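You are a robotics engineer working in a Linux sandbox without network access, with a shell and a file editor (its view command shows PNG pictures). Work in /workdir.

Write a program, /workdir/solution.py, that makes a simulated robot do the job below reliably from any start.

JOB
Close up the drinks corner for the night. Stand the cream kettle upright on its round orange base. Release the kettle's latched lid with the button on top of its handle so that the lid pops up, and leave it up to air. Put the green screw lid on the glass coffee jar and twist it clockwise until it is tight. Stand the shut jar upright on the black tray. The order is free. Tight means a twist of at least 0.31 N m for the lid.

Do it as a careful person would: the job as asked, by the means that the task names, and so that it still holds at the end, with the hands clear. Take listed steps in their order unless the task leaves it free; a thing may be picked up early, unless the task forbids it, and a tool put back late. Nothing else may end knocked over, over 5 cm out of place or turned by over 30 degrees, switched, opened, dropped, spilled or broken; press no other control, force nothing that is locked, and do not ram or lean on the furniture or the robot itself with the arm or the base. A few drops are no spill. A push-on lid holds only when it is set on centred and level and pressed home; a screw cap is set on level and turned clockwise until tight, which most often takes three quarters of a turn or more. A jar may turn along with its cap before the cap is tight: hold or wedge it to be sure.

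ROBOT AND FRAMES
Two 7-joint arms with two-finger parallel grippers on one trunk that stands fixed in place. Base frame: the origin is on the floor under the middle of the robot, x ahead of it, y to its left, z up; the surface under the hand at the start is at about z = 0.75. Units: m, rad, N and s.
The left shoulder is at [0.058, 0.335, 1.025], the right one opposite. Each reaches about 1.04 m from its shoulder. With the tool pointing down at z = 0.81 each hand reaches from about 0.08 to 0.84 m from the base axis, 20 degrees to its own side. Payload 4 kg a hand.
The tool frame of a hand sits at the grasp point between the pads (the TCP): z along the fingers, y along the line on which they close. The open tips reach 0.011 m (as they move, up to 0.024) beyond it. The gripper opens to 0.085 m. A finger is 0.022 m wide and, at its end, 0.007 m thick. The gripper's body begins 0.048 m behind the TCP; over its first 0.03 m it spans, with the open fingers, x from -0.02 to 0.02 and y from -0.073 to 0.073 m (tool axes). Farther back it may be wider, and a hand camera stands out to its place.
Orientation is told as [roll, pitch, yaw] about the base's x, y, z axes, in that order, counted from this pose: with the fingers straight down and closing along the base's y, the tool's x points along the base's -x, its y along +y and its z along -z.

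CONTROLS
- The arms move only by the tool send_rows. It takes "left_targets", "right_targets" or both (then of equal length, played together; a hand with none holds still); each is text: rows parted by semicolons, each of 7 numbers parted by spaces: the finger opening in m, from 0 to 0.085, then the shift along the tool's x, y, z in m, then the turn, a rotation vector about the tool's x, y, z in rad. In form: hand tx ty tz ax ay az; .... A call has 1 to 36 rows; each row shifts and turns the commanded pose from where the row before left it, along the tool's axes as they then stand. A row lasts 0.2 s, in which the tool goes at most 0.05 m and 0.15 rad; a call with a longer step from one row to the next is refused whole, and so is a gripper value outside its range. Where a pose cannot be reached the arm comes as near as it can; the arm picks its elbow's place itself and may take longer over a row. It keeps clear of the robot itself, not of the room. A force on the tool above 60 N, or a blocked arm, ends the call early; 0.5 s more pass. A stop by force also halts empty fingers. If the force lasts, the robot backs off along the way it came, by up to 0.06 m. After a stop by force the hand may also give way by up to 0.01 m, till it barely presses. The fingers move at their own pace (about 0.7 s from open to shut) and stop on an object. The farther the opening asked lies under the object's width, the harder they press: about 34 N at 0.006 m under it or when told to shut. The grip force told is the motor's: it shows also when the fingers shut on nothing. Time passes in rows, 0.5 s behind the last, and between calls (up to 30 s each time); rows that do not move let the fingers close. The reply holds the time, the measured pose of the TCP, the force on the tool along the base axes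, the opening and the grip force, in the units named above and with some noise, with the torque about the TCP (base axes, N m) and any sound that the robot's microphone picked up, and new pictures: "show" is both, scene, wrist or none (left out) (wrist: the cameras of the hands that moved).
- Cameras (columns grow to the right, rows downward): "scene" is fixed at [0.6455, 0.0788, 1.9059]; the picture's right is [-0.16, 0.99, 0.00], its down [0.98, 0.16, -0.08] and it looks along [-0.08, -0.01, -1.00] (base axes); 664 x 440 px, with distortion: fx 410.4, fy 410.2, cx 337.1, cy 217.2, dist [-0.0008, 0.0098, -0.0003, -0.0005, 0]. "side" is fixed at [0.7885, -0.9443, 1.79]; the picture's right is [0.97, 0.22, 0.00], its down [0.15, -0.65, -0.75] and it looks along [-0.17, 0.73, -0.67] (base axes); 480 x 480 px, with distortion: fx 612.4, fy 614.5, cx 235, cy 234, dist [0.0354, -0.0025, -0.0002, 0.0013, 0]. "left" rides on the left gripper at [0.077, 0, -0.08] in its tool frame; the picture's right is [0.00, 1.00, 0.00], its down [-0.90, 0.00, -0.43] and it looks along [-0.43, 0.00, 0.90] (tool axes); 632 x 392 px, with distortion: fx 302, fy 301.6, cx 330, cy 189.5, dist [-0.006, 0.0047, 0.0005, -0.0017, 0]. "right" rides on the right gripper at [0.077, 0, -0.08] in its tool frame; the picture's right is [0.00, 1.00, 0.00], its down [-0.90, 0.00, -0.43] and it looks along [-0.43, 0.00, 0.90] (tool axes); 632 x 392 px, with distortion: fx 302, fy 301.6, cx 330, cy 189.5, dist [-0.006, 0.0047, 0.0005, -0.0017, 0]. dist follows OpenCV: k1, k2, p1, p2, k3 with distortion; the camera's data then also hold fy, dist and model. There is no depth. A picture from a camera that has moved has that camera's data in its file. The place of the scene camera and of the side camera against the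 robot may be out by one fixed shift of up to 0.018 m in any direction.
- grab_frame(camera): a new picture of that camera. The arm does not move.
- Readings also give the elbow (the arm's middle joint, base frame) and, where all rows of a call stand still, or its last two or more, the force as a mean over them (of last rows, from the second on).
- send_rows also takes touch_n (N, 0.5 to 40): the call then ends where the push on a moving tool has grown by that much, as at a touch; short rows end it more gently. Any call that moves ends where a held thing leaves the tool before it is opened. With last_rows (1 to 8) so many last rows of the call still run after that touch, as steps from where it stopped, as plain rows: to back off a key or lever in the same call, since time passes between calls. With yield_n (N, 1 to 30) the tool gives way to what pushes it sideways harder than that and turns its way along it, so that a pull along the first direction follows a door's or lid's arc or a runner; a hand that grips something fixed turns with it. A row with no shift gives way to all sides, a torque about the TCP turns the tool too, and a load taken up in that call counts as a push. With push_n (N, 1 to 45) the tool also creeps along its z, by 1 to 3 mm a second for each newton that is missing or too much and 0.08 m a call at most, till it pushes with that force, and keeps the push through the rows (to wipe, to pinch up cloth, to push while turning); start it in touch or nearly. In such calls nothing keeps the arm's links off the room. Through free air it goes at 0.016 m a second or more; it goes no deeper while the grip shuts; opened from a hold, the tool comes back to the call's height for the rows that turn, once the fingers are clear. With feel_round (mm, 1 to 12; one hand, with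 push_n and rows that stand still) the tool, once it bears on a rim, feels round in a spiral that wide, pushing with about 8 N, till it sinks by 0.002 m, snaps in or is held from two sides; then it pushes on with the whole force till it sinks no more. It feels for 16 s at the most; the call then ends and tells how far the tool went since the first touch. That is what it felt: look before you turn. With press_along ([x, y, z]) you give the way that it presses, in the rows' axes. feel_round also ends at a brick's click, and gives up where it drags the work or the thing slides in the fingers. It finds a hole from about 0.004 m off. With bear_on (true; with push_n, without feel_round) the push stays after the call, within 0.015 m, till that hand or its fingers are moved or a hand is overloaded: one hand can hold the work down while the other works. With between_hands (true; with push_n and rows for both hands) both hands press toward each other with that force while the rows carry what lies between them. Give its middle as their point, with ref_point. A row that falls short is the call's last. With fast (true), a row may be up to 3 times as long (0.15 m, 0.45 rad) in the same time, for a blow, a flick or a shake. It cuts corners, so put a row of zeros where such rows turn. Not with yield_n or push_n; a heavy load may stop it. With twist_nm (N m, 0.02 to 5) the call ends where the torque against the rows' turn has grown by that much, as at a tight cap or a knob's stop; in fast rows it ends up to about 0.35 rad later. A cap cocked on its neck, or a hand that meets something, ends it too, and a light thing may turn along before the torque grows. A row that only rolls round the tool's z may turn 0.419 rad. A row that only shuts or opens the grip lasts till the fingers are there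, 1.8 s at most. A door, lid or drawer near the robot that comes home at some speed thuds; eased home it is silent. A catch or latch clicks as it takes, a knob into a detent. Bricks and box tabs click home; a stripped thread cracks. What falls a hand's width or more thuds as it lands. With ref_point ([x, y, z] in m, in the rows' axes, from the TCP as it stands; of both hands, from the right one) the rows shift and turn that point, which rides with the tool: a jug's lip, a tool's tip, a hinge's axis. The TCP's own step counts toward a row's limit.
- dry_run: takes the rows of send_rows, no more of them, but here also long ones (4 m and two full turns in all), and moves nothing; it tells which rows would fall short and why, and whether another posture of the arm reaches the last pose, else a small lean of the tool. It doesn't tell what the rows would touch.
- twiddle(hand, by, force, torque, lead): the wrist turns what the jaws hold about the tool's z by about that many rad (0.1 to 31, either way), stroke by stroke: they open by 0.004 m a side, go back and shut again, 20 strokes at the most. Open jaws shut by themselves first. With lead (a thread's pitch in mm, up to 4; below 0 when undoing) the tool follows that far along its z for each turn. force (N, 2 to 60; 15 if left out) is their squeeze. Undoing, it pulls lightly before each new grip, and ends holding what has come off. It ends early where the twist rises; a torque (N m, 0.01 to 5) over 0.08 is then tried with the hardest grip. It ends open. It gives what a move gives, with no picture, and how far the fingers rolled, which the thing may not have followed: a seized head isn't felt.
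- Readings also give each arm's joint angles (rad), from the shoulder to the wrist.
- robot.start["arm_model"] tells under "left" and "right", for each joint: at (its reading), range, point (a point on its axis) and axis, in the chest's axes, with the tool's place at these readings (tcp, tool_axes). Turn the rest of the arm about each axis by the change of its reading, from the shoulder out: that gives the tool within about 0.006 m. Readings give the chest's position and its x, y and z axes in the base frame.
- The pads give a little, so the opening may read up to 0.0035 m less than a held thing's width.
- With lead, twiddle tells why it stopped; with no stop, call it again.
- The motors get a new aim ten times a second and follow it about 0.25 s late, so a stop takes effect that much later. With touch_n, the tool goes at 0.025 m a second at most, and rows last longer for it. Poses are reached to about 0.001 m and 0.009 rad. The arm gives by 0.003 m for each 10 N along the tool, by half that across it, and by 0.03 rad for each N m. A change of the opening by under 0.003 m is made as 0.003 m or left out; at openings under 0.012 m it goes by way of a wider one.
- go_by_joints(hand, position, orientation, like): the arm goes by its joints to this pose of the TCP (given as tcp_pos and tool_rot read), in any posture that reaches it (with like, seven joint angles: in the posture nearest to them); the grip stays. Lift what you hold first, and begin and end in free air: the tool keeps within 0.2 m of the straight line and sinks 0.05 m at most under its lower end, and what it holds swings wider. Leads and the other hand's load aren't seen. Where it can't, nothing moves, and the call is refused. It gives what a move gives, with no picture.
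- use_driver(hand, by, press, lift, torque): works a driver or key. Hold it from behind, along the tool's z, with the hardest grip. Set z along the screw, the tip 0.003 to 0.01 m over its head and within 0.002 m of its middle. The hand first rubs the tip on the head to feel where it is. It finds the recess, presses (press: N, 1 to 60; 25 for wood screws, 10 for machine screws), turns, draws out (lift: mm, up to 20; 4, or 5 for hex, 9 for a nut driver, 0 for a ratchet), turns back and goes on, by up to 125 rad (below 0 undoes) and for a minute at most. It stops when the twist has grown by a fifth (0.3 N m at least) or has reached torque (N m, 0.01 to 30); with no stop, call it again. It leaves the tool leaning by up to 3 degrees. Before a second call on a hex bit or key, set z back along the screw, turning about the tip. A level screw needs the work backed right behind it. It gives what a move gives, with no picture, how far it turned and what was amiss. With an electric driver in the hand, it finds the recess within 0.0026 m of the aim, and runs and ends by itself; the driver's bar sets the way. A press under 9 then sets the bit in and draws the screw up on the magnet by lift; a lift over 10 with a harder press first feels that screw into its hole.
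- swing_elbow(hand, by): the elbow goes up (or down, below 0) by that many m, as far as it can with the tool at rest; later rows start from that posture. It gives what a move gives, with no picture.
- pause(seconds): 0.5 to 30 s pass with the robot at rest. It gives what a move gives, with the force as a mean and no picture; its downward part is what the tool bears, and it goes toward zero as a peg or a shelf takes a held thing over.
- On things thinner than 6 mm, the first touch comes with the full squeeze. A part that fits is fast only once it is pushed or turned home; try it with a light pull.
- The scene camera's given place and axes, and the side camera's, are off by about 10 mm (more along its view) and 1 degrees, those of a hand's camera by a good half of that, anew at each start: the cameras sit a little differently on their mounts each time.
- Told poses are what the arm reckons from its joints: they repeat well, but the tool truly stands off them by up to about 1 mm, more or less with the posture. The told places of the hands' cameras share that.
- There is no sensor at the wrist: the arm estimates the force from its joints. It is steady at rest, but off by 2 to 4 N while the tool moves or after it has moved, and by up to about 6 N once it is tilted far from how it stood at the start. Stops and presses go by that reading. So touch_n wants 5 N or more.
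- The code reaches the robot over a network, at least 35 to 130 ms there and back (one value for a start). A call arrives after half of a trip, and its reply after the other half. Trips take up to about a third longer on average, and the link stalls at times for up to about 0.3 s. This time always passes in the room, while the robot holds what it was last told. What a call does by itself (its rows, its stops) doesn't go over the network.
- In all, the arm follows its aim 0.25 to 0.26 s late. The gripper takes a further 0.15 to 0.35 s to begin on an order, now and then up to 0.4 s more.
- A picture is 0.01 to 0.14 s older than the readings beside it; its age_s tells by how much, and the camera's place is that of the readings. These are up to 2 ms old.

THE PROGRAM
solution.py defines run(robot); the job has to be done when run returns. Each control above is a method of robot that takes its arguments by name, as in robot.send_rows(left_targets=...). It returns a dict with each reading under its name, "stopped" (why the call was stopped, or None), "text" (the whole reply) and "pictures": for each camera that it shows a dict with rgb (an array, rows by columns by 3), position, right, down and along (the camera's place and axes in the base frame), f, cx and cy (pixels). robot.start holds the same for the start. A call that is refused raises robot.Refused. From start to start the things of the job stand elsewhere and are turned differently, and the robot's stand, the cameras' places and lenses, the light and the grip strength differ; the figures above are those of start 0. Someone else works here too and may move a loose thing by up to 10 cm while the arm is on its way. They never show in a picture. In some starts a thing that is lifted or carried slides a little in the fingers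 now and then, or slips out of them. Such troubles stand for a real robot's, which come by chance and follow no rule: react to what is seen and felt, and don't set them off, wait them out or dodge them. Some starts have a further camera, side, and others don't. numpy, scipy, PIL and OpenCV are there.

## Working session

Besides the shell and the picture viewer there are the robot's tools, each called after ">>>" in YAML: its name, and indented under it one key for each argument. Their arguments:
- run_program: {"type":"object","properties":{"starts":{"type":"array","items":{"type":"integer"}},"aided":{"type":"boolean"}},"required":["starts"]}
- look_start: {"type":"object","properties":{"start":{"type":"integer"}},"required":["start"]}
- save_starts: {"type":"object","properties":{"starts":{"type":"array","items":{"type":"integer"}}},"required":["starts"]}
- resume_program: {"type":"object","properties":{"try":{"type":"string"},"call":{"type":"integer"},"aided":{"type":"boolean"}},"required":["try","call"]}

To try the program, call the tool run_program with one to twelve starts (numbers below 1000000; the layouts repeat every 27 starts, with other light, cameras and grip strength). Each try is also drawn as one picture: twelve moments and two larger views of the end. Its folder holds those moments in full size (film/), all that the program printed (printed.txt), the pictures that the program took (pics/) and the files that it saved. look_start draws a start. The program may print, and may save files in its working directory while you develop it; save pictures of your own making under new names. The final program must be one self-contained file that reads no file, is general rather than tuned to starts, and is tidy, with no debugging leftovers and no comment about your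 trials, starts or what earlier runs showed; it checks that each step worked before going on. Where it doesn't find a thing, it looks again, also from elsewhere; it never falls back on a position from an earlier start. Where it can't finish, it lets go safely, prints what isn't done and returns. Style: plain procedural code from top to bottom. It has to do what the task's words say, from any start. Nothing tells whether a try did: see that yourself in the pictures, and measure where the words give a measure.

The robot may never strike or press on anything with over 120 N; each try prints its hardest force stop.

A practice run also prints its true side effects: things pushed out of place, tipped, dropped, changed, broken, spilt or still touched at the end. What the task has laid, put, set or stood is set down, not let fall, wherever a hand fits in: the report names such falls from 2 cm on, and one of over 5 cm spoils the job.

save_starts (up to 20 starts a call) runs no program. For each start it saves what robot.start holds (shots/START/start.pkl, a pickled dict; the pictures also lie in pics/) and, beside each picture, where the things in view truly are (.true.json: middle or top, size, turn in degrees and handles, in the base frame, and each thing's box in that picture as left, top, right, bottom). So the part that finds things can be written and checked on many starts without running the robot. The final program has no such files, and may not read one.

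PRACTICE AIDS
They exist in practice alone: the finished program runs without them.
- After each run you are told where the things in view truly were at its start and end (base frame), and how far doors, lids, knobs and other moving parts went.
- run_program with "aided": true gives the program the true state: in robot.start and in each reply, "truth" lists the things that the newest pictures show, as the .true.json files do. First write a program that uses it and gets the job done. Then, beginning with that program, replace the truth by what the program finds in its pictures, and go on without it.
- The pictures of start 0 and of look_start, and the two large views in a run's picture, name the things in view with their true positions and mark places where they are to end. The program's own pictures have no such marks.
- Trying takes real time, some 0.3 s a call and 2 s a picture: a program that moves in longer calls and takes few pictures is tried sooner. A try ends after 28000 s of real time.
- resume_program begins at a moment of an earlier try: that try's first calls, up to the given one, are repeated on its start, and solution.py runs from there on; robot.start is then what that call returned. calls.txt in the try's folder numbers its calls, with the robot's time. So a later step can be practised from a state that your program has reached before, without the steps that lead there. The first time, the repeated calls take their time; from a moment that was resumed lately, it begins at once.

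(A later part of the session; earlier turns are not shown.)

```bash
        LOG.append(dict(tag=tag,cam=cam,pic=pic,truth=r.get('truth',[]),now={k:v for k,v in job.now.items() if k not in ('pictures','truth','arm_model')}))
        pickle.dump(LOG,open('log.pkl','wb'))
def true_place(name):
    n={'lid':'lid','jar':'coffee jar','tray':'leather tray','base':'kettle base','kettle':'electric kettle'}[name]
    if n not in TRUTH: return None
    t=TRUTH[n]; c=np.array(t.get('centre',t.get('top')),float); yaw=np.radians(t.get('yaw',0))
    if name=='kettle': c=c-0.017*along(yaw)
    return np.r_[c[:2],t['foot_top_z'][0] if name in('kettle','jar','lid') else TABLE,yaw]
def survey():
    for t in job.robot.start.get('truth',[]): TRUTH[t['name']]=t
    for x,y,d in SURVEY:
        look_at(np.array([x,y,TABLE]),d); snap('survey')
    for n in VIEWS: job.places[n]=true_place(n)
def calibrate():
    lid=job.places['lid']
    for hd,tilt,d,ang in ((-60,16,0.25,0.28),(0,45,0.27,0.28),(0,10,0.36,0.1),(70,20,0.25,0.35),(110,16,0.28,0.28)):
        try: travel('left',[view_pose(lid[:3]+LID_HEIGHT*UP,np.radians(hd),tilt,d,ang)]); snap('calib')
        except Setback as e: print('calib',hd,e)
def locate(name,heading=None):
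    for i in range(3):
        g=job.places[name]; h,d,a=VIEWS[name]
        look_at(g[:3]+h*UP,d,a,heading); snap('locate '+name); job.places[name]=p=true_place(name)
        if apart(p,g)>0.003: print('MOVED',name,np.round(g,3),np.round(p,3),job.now['clock'])
        if apart(p,g)<0.02: return p
def confirm(name):
    g=job.places[name]; snap('confirm '+name); job.places[name]=p=true_place(name)
    if apart(p,g)>0.003: print('MOVED at confirm',name,np.round(g,3),np.round(p,3),job.now['clock'])
    if apart(p,g)>0.01: raise Setback('moved')
    return p
def lid_in_hand():
    snap('lid in hand'); p,R=pose_of('left'); c=np.array(TRUTH['lid']['centre'])+0.013*UP; m=R.T@(c-p); print('lid in hand',np.round(m*1000,1),TRUTH['lid'].get('tilt')); return np.array([0,0,LID_GRIP]) if np.abs(m-[0,0,LID_GRIP]).max()<0.002 else m
def kettle_in_hand(seat,goal):
    snap('kettle over'); k=true_place('kettle'); print('kettle over base',np.round((k-goal)[:3]*1000,1),TRUTH['electric kettle'].get('tilt'),job.now['left_grip_width'],job.now['left_grasp_force'],np.round(np.degrees(goal[3])),shoulder_torque(job.arms['left'],joints('left'),kettle_conditions(job.side)['load']).round(1)); return seat
_take=take_kettle
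def take_kettle(kettle,side,goal):
    job.side=side; k=_take(kettle,side,goal); snap('kettle closed'); print('kettle taken side',side,job.now['left_grip_width'],job.now['left_grasp_force']); return k
_burden=burden
def burden():
    b=_burden(); print('  burden %.1f %.2f z %.4f'%(*b,pose_of('left')[0][2]),end=';'); return b
def traced(f):
    def g(*a,**k):
        r=f(*a,**k); print('[%s %.0fs]'%(f.__name__,job.now['clock']),end=' '); return r
    return g
for _n in ('pick_lid','take_jar','set_lid_on','screw_tight','jar_to_tray','turn_kettle','pull_base','seat_kettle','pop_lid'): globals()[_n]=traced(globals()[_n])
E
cd /workdir; cat > dev/mk.sh <<'E'
#!/bin/bash
# usage: mk.sh [extra files in dev/src]
cd /workdir/dev/src; cat [a-g]_*.py "$@" > /workdir/solution.py
E
chmod +x dev/mk.sh; dev/mk.sh z_truth.py
cat > dev/fake.py <<'E'
"""Kinematic stand-in to test planning on all layouts."""
import sys,pickle,time,traceback,numpy as np
sys.path.insert(0,'/workdir')
import solution as Z
LAY=pickle.load(open('/workdir/tmp/lay.pkl','rb'))
class Fake:
    class Refused(Exception): pass
    def __init__(s,n,lay=None):
        s.start=pickle.load(open(f'/workdir/shots/{n}/start.pkl','rb')); s.st=dict(s.start); s.L=lay or LAY[n%27]
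        s.arm={h:Z.model_arm(s.start,h) for h in Z.OTHER}; s.q={h:np.array(s.start[h+'_joint angles']) for h in Z.OTHER}; s.t=0; s.calls=0; s.worst=9; s.sing=9
    def out(s,stopped=None):
        s.calls+=1; r=dict(s.st); r['stopped']=stopped; r['clock']=s.t
        for h in Z.OTHER:
            p,R,_,_=Z.chain(s.arm[h],s.q[h]); r[h+'_tcp_pos']=p[0]; r[h+'_tool_rot']=Z.Rotation.from_matrix(R[0]@Z.DOWN).as_euler('xyz'); r[h+'_joint angles']=s.q[h]
        return r
    def ik(s,h,q,p,R):
        for _ in range(4):
            tp,tR,P,W=Z.chain(s.arm[h],q); J=np.concatenate([np.cross(W[0],tp[0]-P[0]),W[0]],1).T
            e=np.r_[p-tp[0],Z.turn_of(R@tR[0].T)]; q=q+J.T@np.linalg.solve(J@J.T+1e-5*np.eye(6),e)
        return q
    def go_by_joints(s,hand,position,orientation,like):
        q=s.ik(hand,np.array(like),np.array(position),Z.Rotation.from_euler('xyz',orientation).as_matrix()@Z.DOWN); s.t+=0.7+2.5*np.abs(q-s.q[hand]).max(); s.q[hand]=q; return s.out()
    def send_rows(s,**k):
        h='left' if 'left_targets' in k else 'right'; p,R=(v[0] for v in Z.chain(s.arm[h],s.q[h])[:2]); stop=None
        for row in k[h+'_targets'].split(';'):
            v=np.array(row.split(),float); assert np.linalg.norm(v[1:4])<=0.05 and np.linalg.norm(v[4:])<=0.15
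            p=p+R@v[1:4]; R=R@Z.spin(v[4:]); s.q[h]=s.ik(h,s.q[h],p,R); s.t+=0.2
            q=s.q[h]; sl=np.minimum(q-s.arm[h].range[:,0],s.arm[h].range[:,1]-q).min()
            if sl<0.04 or abs(q[5])<0.12: print('!row',h,sys._getframe(3).f_code.co_name,sys._getframe(4).f_code.co_name,np.round(q,2),end=' ')
        held=Z.job.holds[h]; w=v[0]
        if held=='lid' or (w==0 and h=='left' and Z.job.lid_stage): w=max(w,0.053)
        elif held=='jar': w=max(w,0.064)
        elif w==0: w=0.02
        s.st[h+'_grip_width']=w; s.st[h+'_grasp_force']=20
        if k.get('touch_n')==7: stop='touch'
        return s.out(stop)
    def grab_frame(s,camera): return {}
def patch(F):
    Z.job.lid_stage=True
    def tp(name):
        if name in Z.job.places: return Z.job.places[name]
        v=F.L[name]; return np.r_[v[:2],0.75,v[2] if len(v)>2 else 0]
    Z.true_place=tp; Z.lid_in_hand=lambda: np.array([0,0,Z.LID_GRIP])
    def kih(seat,goal): print('tq',Z.shoulder_torque(Z.job.arms['left'],Z.joints('left'),Z.kettle_conditions(Z.job.side)['load']).round(1),'phi',round(np.degrees(goal[3])),'pulled %.3f'%Z.apart(Z.job.places['base'],Z.job.base_home),end=' '); return seat
    Z.kettle_in_hand=kih
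    n=[0]
    def tw(): n[0]+=1; return 0.0 if n[0]<6 else 0.1*(n[0]-6)
    Z.twist_on_jar=tw
    m=[0]
    def bu(): m[0]+=1; return (12,1.3) if m[0]<3 else (3,0.3)
    Z.burden=bu
if __name__=='__main__':
  import io,contextlib,re
  for n in (map(int,sys.argv[1].split(',')) if len(sys.argv)>1 else range(27)):
    F=Fake(n); patch(F); t=time.time(); o=io.StringIO()
    try:
        with contextlib.redirect_stdout(o): Z.run(F)
        res='ok'
    except Z.Setback as e: res='FAIL %s @ %s'%(e,[f.name for f in traceback.extract_tb(e.__traceback__)][2:])
    txt=re.sub(r'\[(pick_lid|take_jar|set_lid_on|screw_tight|jar_to_tray|seat_kettle|pop_lid) \d+s\] |lid screwed on.*|kettle taken|left_el.*|0.0\d+ 20|right_.*|[^\[\]]*chest.*','',o.getvalue()).replace('\n',' ')
    print(n,res,'%ds %d calls cpu %.0f'%(F.t,F.calls,time.time()-t),txt[:330])
E
sed -i 's/^    print(job.now\["text"\]\[-120:\].*$/    print("click" in job.now["text"])/' dev/src/f_kettle.py; dev/mk.sh z_truth.py; python dev/fake.py
```

```text
0 FAIL the jar stands where the hands can't work on it @ ['close_jar', 'g', 'take_jar', 'jar_heading'] 63s 30 calls cpu 0 calib 0 the left arm finds no free way 
1 FAIL the jar stands where the hands can't work on it @ ['close_jar', 'g', 'take_jar', 'jar_heading'] 67s 33 calls cpu 0 calib 0 the left arm finds no free way 
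2 FAIL the jar stands where the hands can't work on it @ ['close_jar', 'g', 'take_jar', 'jar_heading'] 60s 29 calls cpu 0 calib 0 the left arm finds no free way 
3 FAIL the jar stands where the hands can't work on it @ ['close_jar', 'g', 'take_jar', 'jar_heading'] 62s 30 calls cpu 0 calib 0 the left arm finds no free way 
4 FAIL the jar stands where the hands can't work on it @ ['close_jar', 'g', 'take_jar', 'jar_heading'] 58s 28 calls cpu 0 calib 0 the left arm finds no free way 
5 FAIL the jar stands where the hands can't work on it @ ['close_jar', 'g', 'take_jar', 'jar_heading'] 68s 33 calls cpu 0 calib 0 the left arm finds no free way 
6 FAIL the jar stands where the hands can't work on it @ ['close_jar', 'g', 'take_jar', 'jar_heading'] 56s 27 calls cpu 0 calib 0 the left arm finds no free way 
7 FAIL the jar stands where the hands can't work on it @ ['close_jar', 'g', 'take_jar', 'jar_heading'] 59s 28 calls cpu 0 calib 0 the left arm finds no free way 
8 FAIL the jar stands where the hands can't work on it @ ['close_jar', 'g', 'take_jar', 'jar_heading'] 60s 30 calls cpu 0 calib 0 the left arm finds no free way 
9 FAIL the jar stands where the hands can't work on it @ ['close_jar', 'g', 'take_jar', 'jar_heading'] 67s 33 calls cpu 0 calib 0 the left arm finds no free way 
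10 FAIL the jar stands where the hands can't work on it @ ['close_jar', 'g', 'take_jar', 'jar_heading'] 58s 29 calls cpu 0 calib 0 the left arm finds no free way 
11 FAIL the jar stands where the hands can't work on it @ ['close_jar', 'g', 'take_jar', 'jar_heading'] 77s 35 calls cpu 0 calib 0 the left arm finds no free way 
12 FAIL the jar stands where the hands can't work on it @ ['close_jar', 'g', 'take_jar', 'jar_heading'] 57s 28 calls cpu 0 calib 0 the left arm finds no free way 
13 FAIL the jar stands where the hands can't work on it @ ['close_jar', 'g', 'take_jar', 'jar_heading'] 63s 30 calls cpu 0 calib 0 the left arm finds no free way 
14 FAIL the jar stands where the hands can't work on it @ ['close_jar', 'g', 'take_jar', 'jar_heading'] 62s 30 calls cpu 0 calib 0 the left arm finds no free way 
15 FAIL the jar stands where the hands can't work on it @ ['close_jar', 'g', 'take_jar', 'jar_heading'] 61s 30 calls cpu 0 calib 0 the left arm finds no free way 
16 FAIL the jar stands where the hands can't work on it @ ['close_jar', 'g', 'take_jar', 'jar_heading'] 68s 33 calls cpu 0 calib 0 the left arm finds no free way 
17 FAIL the jar stands where the hands can't work on it @ ['close_jar', 'g', 'take_jar', 'jar_heading'] 62s 29 calls cpu 0 calib 0 the left arm finds no free way 
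18 FAIL the jar stands where the hands can't work on it @ ['close_jar', 'g', 'take_jar', 'jar_heading'] 68s 33 calls cpu 0 calib 0 the left arm finds no free way 
19 FAIL the jar stands where the hands can't work on it @ ['close_jar', 'g', 'take_jar', 'jar_heading'] 65s 32 calls cpu 0 calib 0 the left arm finds no free way 
20 FAIL the jar stands where the hands can't work on it @ ['close_jar', 'g', 'take_jar', 'jar_heading'] 63s 30 calls cpu 0 calib 0 the left arm finds no free way 
21 FAIL the jar stands where the hands can't work on it @ ['close_jar', 'g', 'take_jar', 'jar_heading'] 57s 27 calls cpu 0 calib 0 the left arm finds no free way 
22 FAIL the jar stands where the hands can't work on it @ ['close_jar', 'g', 'take_jar', 'jar_heading'] 57s 27 calls cpu 0 calib 0 the left arm finds no free way 
23 FAIL the jar stands where the hands can't work on it @ ['close_jar', 'g', 'take_jar', 'jar_heading'] 60s 29 calls cpu 0 calib 0 the left arm finds no free way 
24 FAIL the jar stands where the hands can't work on it @ ['close_jar', 'g', 'take_jar', 'jar_heading'] 63s 31 calls cpu 0 calib 0 the left arm finds no free way 
25 FAIL the jar stands where the hands can't work on it @ ['close_jar', 'g', 'take_jar', 'jar_heading'] 54s 27 calls cpu 0 calib 0 the left arm finds no free way 
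26 FAIL the jar stands where the hands can't work on it @ ['close_jar', 'g', 'take_jar', 'jar_heading'] 64s 31 calls cpu 0 calib 0 the left arm finds no free way 
```

```bash
cd /workdir && ls dev dev/src && cat dev/mk.sh && cat dev/src/a_head.py dev/src/b_arm.py
```

```text
dev:
e1.py
e10.py
e11.py
e12.py
e13.py
e14.py
e2.py
e3.py
e4.py
e5.py
e6.py
e7.py
e8.py
e9.py
fake.py
grav.py
grav2.py
grav3.py
grav4.py
kin.py
kin2.py
lay.py
lib0.py
lib1.py
mk.sh
show.py
showlog.py
src
t1.py
t2.py
tops.py
vt.py

dev/src:
a_head.py
b_arm.py
c_move.py
d_see.py
e_jar.py
f_kettle.py
g_run.py
z_truth.py
#!/bin/bash
# usage: mk.sh [extra files in dev/src]
cd /workdir/dev/src; cat [a-g]_*.py "$@" > /workdir/solution.py
"""Close up the drinks corner: screw the coffee jar shut and stand it on the tray,
then stand the kettle on its base and pop its lid.

A thing's place is [x, y, z of its foot, azimuth]; a pose of a hand is (position, axes).
"""
from types import SimpleNamespace

import cv2
import numpy as np
from scipy.spatial.transform import Rotation

TABLE = 0.75
CLUTTER = 0.08                      # height of the small things that stand about

LID_RADIUS, LID_HEIGHT = 0.0265, 0.026
JAR_RADIUS, JAR_HEIGHT, SHUT_HEIGHT = 0.032, 0.108, 0.112
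TRAY_HALF, TRAY_FLOOR, TRAY_RIM = np.array([0.161, 0.112]), 0.005, 0.021
BASE_RADIUS, BASE_HEIGHT, PLUG_HEIGHT = 0.062, 0.016, 0.010
KETTLE_RADIUS, KETTLE_HEIGHT, KETTLE_WEIGHT = 0.062, 0.147, 14.0
BAR, BAR_THICK = 0.0955, 0.0143     # the handle's upright bar: from the kettle's axis, thickness
BUTTON, BUTTON_HEIGHT = 0.075, 0.150

TIGHT = 0.5                         # N m put on the lid, well over the 0.31 asked
SHOULDER_LIMIT = 34.3               # N m that the shoulder still lifts, as shoulder_torque reckons
OPEN, PAD_WIDTH = 0.085, 0.022
CAMERA = np.array([0.077, 0.0, -0.08])
UP = np.array([0.0, 0.0, 1.0])
DOWN = np.diag([-1.0, 1.0, -1.0])
OTHER = {"left": "right", "right": "left"}

job = SimpleNamespace()


class Setback(Exception):
    """A step did not work and has to be begun afresh."""


# ---------------------------------------------------------------- geometry

def unit(v):
    return v / np.linalg.norm(v, axis=-1, keepdims=True)


def along(azimuth):
    return np.array([np.cos(azimuth), np.sin(azimuth), 0.0])


def wrap(angle):
    return (angle + np.pi) % (2 * np.pi) - np.pi


def spin(vector):
    return Rotation.from_rotvec(vector).as_matrix()


def turn_of(R):
    return Rotation.from_matrix(R).as_rotvec()


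def apart(a, b):
    """Level distance between two places."""
    return float(np.hypot(a[0] - b[0], a[1] - b[1]))


def aim(heading, tilt=0.0):
    """Tool axes: the fingers lean by tilt degrees from straight down toward heading, camera on top."""
    return spin(heading * UP) @ spin([0.0, -np.radians(tilt), 0.0]) @ DOWN @ spin(np.pi * UP)


def shifted(pose, back=0.0, rise=0.0):
    """The pose drawn back along the fingers and raised."""
    return pose[0] - back * pose[1][:, 2] + rise * UP, pose[1]


def between(a, b, step, turn):
    """Poses in even steps from a (left out) to b."""
    twist = turn_of(a[1].T @ b[1])
    n = int(np.ceil(max(np.linalg.norm(b[0] - a[0]) / step, np.linalg.norm(twist) / turn, 1)))
    return [(a[0] + (b[0] - a[0]) * i / n, a[1] @ spin(twist * i / n)) for i in range(1, n + 1)]


def through(*poses):
    """The poses with enough others between them to be followed joint by joint."""
    return [poses[0]] + [pose for a, b in zip(poses, poses[1:]) for pose in between(a, b, 0.05, 0.22)]


# ---------------------------------------------------------------- arm postures

def chain(arm, q):
    """TCP, tool axes, joint points and joint axes for each row of joint angles."""
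    angle = (np.atleast_2d(q) - arm.at)[..., None, None]
    turns = np.eye(3) + np.sin(angle) * arm.cross + (1 - np.cos(angle)) * (arm.cross @ arm.cross)
    R, shift, points, axes = np.tile(np.eye(3), (len(turns), 1, 1)), 0.0, [], []
    for i in range(7):
        points.append(R @ arm.point[i] + shift)
        axes.append(R @ arm.axis[i])
        R = R @ turns[:, i]
        shift = points[i] - R @ arm.point[i]
    return R @ arm.tcp + shift, R @ arm.tool, np.stack(points, 1), np.stack(axes, 1)


def model_arm(start, hand):
    told, chest, origin = start["arm_model"][hand], np.array(start["chest axes"]).T, start["chest position"]
    axis = unit(np.array(told["axis"]) @ chest.T)
    arm = SimpleNamespace(at=np.array(told["at"]), range=np.array(told["range"]), axis=axis,
                          cross=np.cross(np.eye(3), axis[:, None]), point=told["point"] @ chest.T + origin,
                          tcp=chest @ told["tcp"] + origin, tool=chest @ np.array(told["tool_axes"]).T)
    tcp, arm.upright, points, axes = (v[0] for v in chain(arm, np.zeros(7)))
    arm.sign, arm.side = np.sign(axes.sum(1)), np.sign(points[0, 1])
    arm.shoulder = np.r_[points[0, :2], points[1, 2]]
    arm.lengths = np.diff([*points[[1, 3, 5], 2], tcp[2]])
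    arm.room = abs(arm.shoulder[1]) + (0.135 if hand == "left" else 0.37)
    return arm


def zyz_angles(M, flip):
    return np.stack([np.arctan2(flip * M[:, 1, 2], flip * M[:, 0, 2]), flip * np.arccos(M[:, 2, 2].clip(-1, 1)),
                     np.arctan2(flip * M[:, 2, 1], -flip * M[:, 2, 0])], 1)


def postures(arm, p, R, swivel, flip):
    """Joint angles for poses, with the elbow swung inward by swivel and the wrist bent either way."""
    upper, fore, hand = arm.lengths
    line = p - hand * R[:, :, 2] - arm.shoulder
    far = np.linalg.norm(line, axis=1, keepdims=True).clip(0.2, upper + fore - 0.002)
    line = unit(line)
    top = unit(UP - line * line[:, 2:])
    out = np.cos(swivel)[:, None] * top + arm.side * np.sin(swivel)[:, None] * np.cross(line, top)
    foot = (upper ** 2 - fore ** 2 + far ** 2) / (2 * far)
    u = unit(foot * line + np.sqrt(upper ** 2 - foot ** 2) * out)
    v = unit(far * line - upper * u)
    w = unit(np.cross(u, v))
    q = arm.sign * np.column_stack([zyz_angles(np.stack([np.cross(w, u), w, u], 2), 1), np.arccos((u * v).sum(1)),
                                    zyz_angles(np.stack([np.cross(w, v), w, v], 1) @ R @ arm.upright.T, flip)])
    for _ in range(4):
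        tcp, axes, points, joint_axes = chain(arm, q)
        J = np.concatenate([np.cross(joint_axes, tcp[:, None] - points), joint_axes], 2)
        miss = np.concatenate([p - tcp, 0.5 * np.cross(axes, R, axis=1).sum(2)], 1)
        q = q + (J @ np.linalg.solve(J.transpose(0, 2, 1) @ J + 1e-4 * np.eye(6), miss[..., None]))[..., 0]
    return wrap(q), np.abs(miss).max(1) < 0.001


def shoulder_torque(arm, q, load):
    """What the arm's own weight and the load ask of the joint that lifts the upper arm."""
    tcp, axes, points, joint_axes = chain(arm, q)
    shoulder, elbow, wrist = points[:, 1], points[:, 3], points[:, 5]
    moment = 48.8 * (elbow - shoulder) + 29.3 * (wrist - elbow) + 10.0 * (tcp - wrist)
    moment = moment + load.weight * (tcp + axes @ load.middle - shoulder)
    return np.abs((joint_axes[:, 1] * np.cross(moment, UP)).sum(1))


def balls(arm, q, opening, load=None):
    """Centres and radii of balls that cover the arm (the first eight), the hand and its load."""
    tcp, axes, points, _ = chain(arm, q)
    shoulder, elbow, wrist = points[:, 1], points[:, 3], points[:, 5]
    links = [a + t * (b - a) for a, b, ts in ((shoulder, elbow, (0.33, 0.67, 1)), (elbow, wrist, (0.33, 0.67, 1)),
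                                              (wrist, tcp, (0.27, 0.52))) for t in ts]
    finger = [(0.004 + 0.5 * opening, 0.008, 0.014), (0.024 + 0.38 * opening, -0.035, 0.018),
              (0.045 + 0.1 * opening, -0.068, 0.02)]
    hand = [(0, side * y, z, r) for y, z, r in finger for side in (1, -1)]
    hand += [(0, 0, -0.085, 0.035), (0.079, 0, -0.096, 0.027), (-0.04, 0, -0.1, 0.022)]
    hand = np.array(hand + ([(*load.middle, load.radius)] if load else []))
    centres = np.concatenate([np.stack(links, 1), tcp[:, None] + hand[:, :3] @ axes.transpose(0, 2, 1)], 1)
    return centres, np.r_[[0.052] * 6, 0.047, 0.042, hand[:, 3]]


def posts(past):
    """Upright cylinders (x, y, radius, top) round the things that have been seen, but for those past."""
    found = []
    for name, place in job.places.items():
        if name == "kettle" and name not in past:
            top = place[2] + KETTLE_HEIGHT
            found += [(*place[:2], KETTLE_RADIUS + 0.004, top + job.lid_up * 0.1),
                      (*(place[:3] + 0.085 * along(place[3]))[:2], 0.02, top)]
        if name == "jar" and name not in past:
            found.append((*place[:2], JAR_RADIUS, place[2] + SHUT_HEIGHT))
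    return found


def clearance(hand, q, opening, load=None, past=(), other=None, at_work=True):
    """The least gap to the wall, the table's things and the other arm; at work the hand may come low."""
    arm = job.arms[hand]
    centres, radii = balls(arm, q, opening, load)
    link = np.arange(len(radii)) < 8
    gap = np.minimum(arm.room - arm.side * centres[..., 1], centres[..., 0] + 0.12) - radii
    gap = np.minimum(gap, centres[..., 2] - radii - TABLE - np.where(link | (not at_work), CLUTTER - 0.02, -0.05))
    for x, y, radius, top in posts(past):
        aside = np.hypot(centres[..., 0] - x, centres[..., 1] - y) - radius
        gap = np.minimum(gap, np.hypot(aside.clip(0), (centres[..., 2] - top).clip(0)) - radii)
    others, their_radii = balls(job.arms[OTHER[hand]], joints(OTHER[hand]) if other is None else other,
                                job.now[OTHER[hand] + "_grip_width"])
    gaps = np.linalg.norm(centres[:, :, None] - others[0], axis=3) - radii[:, None] - their_radii - 0.01
    if at_work:
        gaps[:, 7:, 7:] = np.inf
    return np.minimum(gap, gaps.min(2)).min(1)


def routes(hand, poses, opening=OPEN, load=None, past=(), other=None):
    """Ways through the poses as (strain, a row of joint angles for each pose), the easiest first."""
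    arm = job.arms[hand]
    swivel, flip = (g.ravel() for g in np.meshgrid(np.radians(np.arange(-60, 111, 7.5)), (1, -1)))
    p, R = (np.repeat(part, len(swivel), 0) for part in zip(*poses))
    q, reached = postures(arm, p, R, np.tile(swivel, len(poses)), np.tile(flip, len(poses)))
    slack = np.minimum(q - arm.range[:, 0], arm.range[:, 1] - q).min(1)
    gap = clearance(hand, q, opening, load, past, other)
    spare = SHOULDER_LIMIT - shoulder_torque(arm, q, load) if load else np.full(len(q), np.inf)
    strain = (4 * (0.5 - np.abs(q[:, 5])).clip(0) + 2 * (0.3 - np.abs(q[:, 1])).clip(0) + 2 * (0.5 - slack).clip(0)
              + 20 * (0.04 - gap).clip(0) + 0.4 * (2.5 - spare).clip(0) + 0.1 * np.tile(swivel, len(poses)) ** 2)
    usable = reached & (slack > 0.1) & (q[:, 3] > 0.35) & (np.abs(q[:, 5]) > 0.2) & (gap > 0) & (spare > 0)
    q, strain = q.reshape(len(poses), -1, 7), np.where(usable, strain, np.inf).reshape(len(poses), -1)
    total, onward = strain[-1], []
    for i in range(len(poses) - 2, -1, -1):
        step = np.abs(q[i][:, None] - q[i + 1]).max(2)
        ahead = np.where(step < 0.7, 3 * step ** 2, np.inf) + total
        onward.insert(0, ahead.argmin(1))
        total = strain[i] + ahead.min(1)
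    found = []
    for first in np.argsort(total)[:np.isfinite(total).sum()]:
        picks = [first]
        for choice in onward:
            picks.append(choice[picks[-1]])
        found.append((total[first] / len(poses), q[np.arange(len(poses)), picks]))
    return found


def easiest(hand, choices, **conditions):
    """Of choices (penalty, poses), the poses that strain the arm least; None if it can do none."""
    rated = [(penalty + found[0][0], i) for i, (penalty, poses) in enumerate(choices)
             if (found := routes(hand, poses, **conditions))]
    return choices[min(rated)[1]][1] if rated else None
```

```bash
cd /workdir && cat dev/src/c_move.py dev/src/d_see.py dev/src/e_jar.py
```

```text
# ---------------------------------------------------------------- moving

def pose_of(hand):
    turn = Rotation.from_euler("xyz", job.now[hand + "_tool_rot"]).as_matrix()
    return np.array(job.now[hand + "_tcp_pos"]), turn @ DOWN


def joints(hand):
    return np.array(job.now[hand + "_joint angles"])


def send(hand, rows, **guards):
    text = "; ".join(" ".join(f"{v:.5f}" for v in (job.opening[hand], *row)) for row in rows)
    job.now = job.robot.send_rows(**{hand + "_targets": text}, **guards)
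    return bool(job.now["stopped"])


def slide(hand, goal, step=0.02, turn=0.1, **guards):
    """Move the tool straight to a pose; tell whether something stopped it."""
    poses = [job.aimed[hand]] + between(job.aimed[hand], goal, step, turn)
    rows = [(*(a[1].T @ (b[0] - a[0])), *turn_of(a[1].T @ b[1])) for a, b in zip(poses, poses[1:])]
    stopped = any(send(hand, rows[i:i + 36], **guards) for i in range(0, len(rows), 36))
    job.aimed[hand] = pose_of(hand) if stopped or "push_n" in guards else goal
    return stopped


def reach(hand, goal, **how):
    """Slide to a pose where nothing should be in the way."""
    if slide(hand, goal, **how):
        raise Setback(f"the {hand} hand met something on its way")


def grip(hand, opening):
    """Set the fingers, wait till they rest and return their width."""
    job.opening[hand], width = opening, np.inf
    for rows in (6, 1, 1, 1):
        send(hand, np.zeros((rows, 6)))
        before, width = width, job.now[hand + "_grip_width"]
        if abs(width - before) < 0.0007 or abs(width - opening) < 0.001:
            break
    return width


def by_joints(hand, q, pose=None):
    if pose is None:
        pose = tuple(v[0] for v in chain(job.arms[hand], q)[:2])
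    angles = Rotation.from_matrix(pose[1] @ DOWN).as_euler("xyz")
    job.now = job.robot.go_by_joints(hand=hand, position=pose[0].tolist(), orientation=angles.tolist(), like=q.tolist())
    arrived = not job.now["stopped"] and np.linalg.norm(pose_of(hand)[0] - pose[0]) < 0.008
    job.aimed[hand] = pose if arrived else pose_of(hand)
    if not arrived:
        raise Setback(f"the {hand} arm did not get where it was sent")


def nearest_first(hand, found):
    return [way for _, way in sorted(found, key=lambda f: f[0] + 0.25 * np.abs(f[1][0] - joints(hand)).max())]


def rest_pose(hand):
    side = job.arms[hand].side
    return np.array([0.42, 0.18, 1.17] if side > 0 else [0.36, -0.52, 1.15]), aim(0.0, 15)


def travel(hand, poses, **conditions):
    """Go through free air to the first of the poses, in a posture that suits them all."""
    ways = nearest_first(hand, routes(hand, poses, **conditions))[:12]
    here = joints(hand)
    rest = nearest_first(hand, routes(hand, [rest_pose(hand)]))[:4]
    least = min(0.01, clearance(hand, here, job.opening[hand], at_work=False)[0] - 0.003)
    for via in [[]] + [[way[0]] for way in rest]:
        for way in ways:
            stops = [here, *via, way[0]]
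            fine = np.vstack([np.linspace(a, b, 25) for a, b in zip(stops, stops[1:])])
            if clearance(hand, fine, job.opening[hand], at_work=False).min() > least:
                path = np.vstack([np.linspace(a, b, int(np.abs(b - a).max() / 0.8) + 2)[1:]
                                  for a, b in zip(stops, stops[1:])])
                for q in path[:-1]:
                    by_joints(hand, q)
                by_joints(hand, way[0], poses[0])
                return way
    raise Setback(f"the {hand} arm finds no free way")


def follow(hand, poses, then=(), check=None, **conditions):
    """Go on from the first of the poses, where the hand is, through the others."""
    ways = [way for way in nearest_first(hand, routes(hand, [*poses, *then], **conditions))
            if np.abs(way[0] - joints(hand)).max() < 0.4]
    if not ways:
        raise Setback(f"the {hand} arm can't go on from its posture")
    for q, pose in zip(ways[0][1:], poses[1:]):
        by_joints(hand, q, pose)
        if check:
            check()


def withdraw(hand, back=0.07):
    """Draw the empty hand back along its fingers and up into free air."""
    clear = shifted(job.aimed[hand], back)
    slide(hand, clear, step=0.015)
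    slide(hand, shifted(clear, rise=max(0.0, TABLE + 0.2 - clear[0][2])))


# ---------------------------------------------------------------- looking

# Height of the spot to look at, distance, and angle of the line of sight from the fingers.
VIEWS = {"lid": (LID_HEIGHT, 0.26, 0.28), "jar": (JAR_HEIGHT, 0.26, 0.19), "tray": (0.0, 0.5, 0.28),
         "base": (BASE_HEIGHT, 0.3, 0.28), "kettle": (KETTLE_HEIGHT, 0.27, 0.28)}
SURVEY = [(0.5, -0.05, 0.55), (0.78, 0.22, 0.48)]


def view_pose(spot, heading, tilt, distance, angle=0.28):
    """The pose from which the hand's camera sees a spot clear of the fingers."""
    R = aim(heading, tilt)
    return spot - R @ (CAMERA + distance * np.array([-np.sin(angle), 0, np.cos(angle)])), R


def look_at(spot, distance, angle=0.28, heading=None):
    """Bring the left camera over a spot, as nearly straight above it as the arm manages."""
    best = bearing("left", spot) / 2 if heading is None else heading
    for lean in (0, 12, 24, 36):
        for off in (0.0, 0.5, -0.5):
            pose = view_pose(spot, best + off, np.degrees(angle) + lean, distance, angle)
            if any(strain < 1.0 for strain, _ in routes("left", [pose], job.opening["left"])):
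                try:
                    return travel("left", [pose], opening=job.opening["left"])
                except Setback:
                    continue
    raise Setback("the camera can't be brought over the spot")


# ---------------------------------------------------------------- the jar

STROKE = np.radians(95)
LID_GRIP = 0.002                    # the TCP over the top of the held lid


def bearing(hand, place):
    shoulder = job.arms[hand].shoulder
    return np.arctan2(place[1] - shoulder[1], place[0] - shoulder[0])


def jar_grip(jar, heading):
    return shifted((jar[:3] + 0.055 * UP, aim(heading, 73)), back=0.006)


def jar_load(grip_pose, jar):
    return SimpleNamespace(weight=2.5, radius=JAR_RADIUS + 0.005, middle=grip_pose[1].T @ (jar[:3] + 0.055 * UP - grip_pose[0]))


def jar_approach(jar, heading):
    grip_pose = jar_grip(jar, heading)
    before = grip_pose[0] - 0.075 * along(heading), grip_pose[1]
    return [shifted(before, rise=0.09), shifted(before, rise=0.045), before, grip_pose]


def strokes(jar, heading):
    """Poses of the left hand on the lid, narrow side to the right hand, through one clockwise stroke."""
    return [(jar[:3] + (SHUT_HEIGHT + LID_GRIP) * UP, aim(heading + a)) for a in np.linspace(STROKE, -STROKE, 7) / 2]


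def tray_ways(jar, heading, tray):
    """Choices (penalty, poses) for carrying the held jar over the rim to the tray's floor."""
    lifted = jar[:3] + (TRAY_RIM + 0.01) * UP
    choices = []
    for off in ((0, 0), (0.06, 0), (-0.06, 0)):
        spot = tray[:3] + spin(tray[3] * UP)[:, :2] @ off
        for final in {heading, *np.radians([0, 30, 60, 90])}:
            for detour in (0.0, 0.1):
                poses = through(jar_grip(lifted, heading), jar_grip(lifted - detour * along(heading), heading),
                                jar_grip(np.r_[spot[:2], lifted[2]], final))
                choices.append((0.3 * abs(final - heading) + 8 * abs(off[0]) + 3 * detour,
                                poses + [jar_grip(spot + TRAY_FLOOR * UP, final)]))
    return choices


def jar_heading(jar, screwing):
    """The side from which the right hand takes the jar, so that the left can work on it too."""
    rated = []
    for heading in np.radians(np.arange(-20, 131, 15)):
        poses = jar_approach(jar, heading)
        right = routes("right", poses, past=["jar"], other=job.arms["left"].rest)
        left = right and routes("left", strokes(jar, heading), 0.065, past=["jar"], other=right[0][1][-1])
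        if right and (left or not screwing):
            rated.append((right[0][0] + (left[0][0] if screwing else 0) + 0.4 * abs(heading - bearing("right", jar)), heading))
    if not rated:
        raise Setback("the jar stands where the hands can't work on it")
    return min(rated)[1]


def pick_lid():
    lid = locate("lid")
    top = lid[:3] + (LID_HEIGHT + LID_GRIP) * UP
    choices = [(0.2 * abs(heading - 0.8), [(top + rise * UP, aim(heading)) for rise in (0.14, 0.1, 0.06, 0.0)])
               for heading in np.radians(np.arange(-75, 121, 15))]
    poses = easiest("left", choices, opening=0.075)
    if poses is None:
        raise Setback("the lid lies out of reach")
    grip("left", 0.075)
    travel("left", poses, opening=0.075)
    reach("left", poses[2])
    lid = confirm("lid")
    reach("left", (lid[:3] + (LID_HEIGHT + LID_GRIP) * UP, poses[3][1]), step=0.01, touch_n=15)
    job.holds["left"], job.taken_at["left"] = "lid", job.aimed["left"]
    grip("left", 0.0)
    check_lid()
    reach("left", shifted(job.aimed["left"], rise=0.17))
    check_lid()


def check_lid():
    if abs(job.now["left_grip_width"] - 2 * LID_RADIUS) > 0.004:
        job.holds["left"] = None
        raise Setback("the lid is not between the fingers")


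def check_jar():
    if abs(job.now["right_grip_width"] - 2 * JAR_RADIUS) > 0.008:
        job.holds["right"] = None
        raise Setback("the jar is not between the fingers")


def take_jar(screwing):
    """Close the right hand round the jar, watched by the left camera; return the hand's heading."""
    jar = locate("jar")
    heading = jar_heading(jar, screwing)
    jar = locate("jar", heading)
    poses = jar_approach(jar, heading)
    grip("right", OPEN)
    travel("right", poses, past=["jar"])
    follow("right", poses[:3], poses[3:], past=["jar"])
    jar = confirm("jar")
    reach("right", jar_grip(jar, heading), step=0.01, touch_n=15)
    job.holds["right"], job.taken_at["right"] = "jar", job.aimed["right"]
    grip("right", 0.0)
    check_jar()
    return heading


def set_lid_on(heading):
    """Lower the lid over the jar's neck, level and centred."""
    jar = confirm("jar")
    check_lid()
    start = strokes(jar, heading)[0]
    follow("left", through(job.aimed["left"], shifted(start, rise=0.08)), [shifted(start, rise=0.04), *strokes(jar, heading)],
           opening=0.065, past=["jar"])
    check_lid()
    middle = lid_in_hand()
    on = start[0] - start[1] @ (middle - [0, 0, LID_GRIP]), start[1]
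    reach("left", shifted(on, rise=0.033))
    slide("left", shifted(on, rise=-0.006), step=0.004, touch_n=7)
    if pose_of("left")[0][2] > on[0][2] + 0.009:
        raise Setback("the lid did not go over the neck")
    return on


def twist_on_jar():
    """The clockwise torque that the holding hand takes from the jar."""
    return -job.now["right_moment"][2]


def screw_tight(heading):
    """Turn stroke by stroke; the last of the way in short steps that never turn back."""
    for _ in range(14):
        idle, twists = twist_on_jar(), []
        end = aim(heading - STROKE / 2)
        slide("left", (job.aimed["left"][0], end), turn=0.08, push_n=6, twist_nm=0.3)
        while len(twists) < 4 or twists[-1] < 0.36 or max(twists[-3:]) > max(twists[:-3]) + 0.02:
            twists.append(twist_on_jar() - idle)
            left_over = turn_of(job.aimed["left"][1] @ end.T)[2]
            if twists[-1] >= TIGHT:
                return twists[-1]
            if left_over < (0.04 if twists[-1] < 0.15 else -0.3):
                break
            reach("left", (job.aimed["left"][0], spin(-0.06 * UP) @ job.aimed["left"][1]), turn=0.031)
        else:
            return max(twists)
        check_jar()
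        job.holds["left"] = None
        grip("left", 0.064)
        reach("left", (job.lid_on[0], aim(heading + STROKE / 2)), turn=0.14)
        grip("left", 0.0)
        check_lid()
    raise Setback("the lid turns without getting tight")


def close_jar():
    pick_lid()
    heading = take_jar(screwing=True)
    job.lid_on = set_lid_on(heading)
    twist = screw_tight(heading)
    job.holds["left"] = None
    grip("left", 0.075)
    withdraw("left", 0.09)
    print(f"lid screwed on with {twist:.2f} N m")


def jar_to_tray():
    if job.holds["right"] != "jar":
        take_jar(screwing=False)
    jar, grip_pose = job.places["jar"], job.aimed["right"]
    heading = np.arctan2(grip_pose[1][1, 2], grip_pose[1][0, 2])
    tray = locate("tray")
    conditions = dict(opening=2 * JAR_RADIUS, load=jar_load(grip_pose, jar), past=["jar"])
    poses = easiest("right", tray_ways(jar, heading, tray), **conditions)
    if poses is None:
        raise Setback("the right arm finds no way to the tray")
    reach("right", shifted(grip_pose, rise=TRAY_RIM + 0.01), step=0.01)
    follow("right", poses[:-1], poses[-1:], check_jar, **conditions)
    if not slide("right", shifted(poses[-1], rise=-0.012), step=0.004, touch_n=7):
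        raise Setback("the jar did not meet the tray")
    check_jar()
    job.holds["right"] = None
    grip("right", OPEN)
    job.places["jar"] = np.r_[(poses[-1][0] + poses[-1][1] @ conditions["load"].middle)[:2], TABLE + TRAY_FLOOR, 0]
    withdraw("right")
    travel("right", [rest_pose("right")])
```

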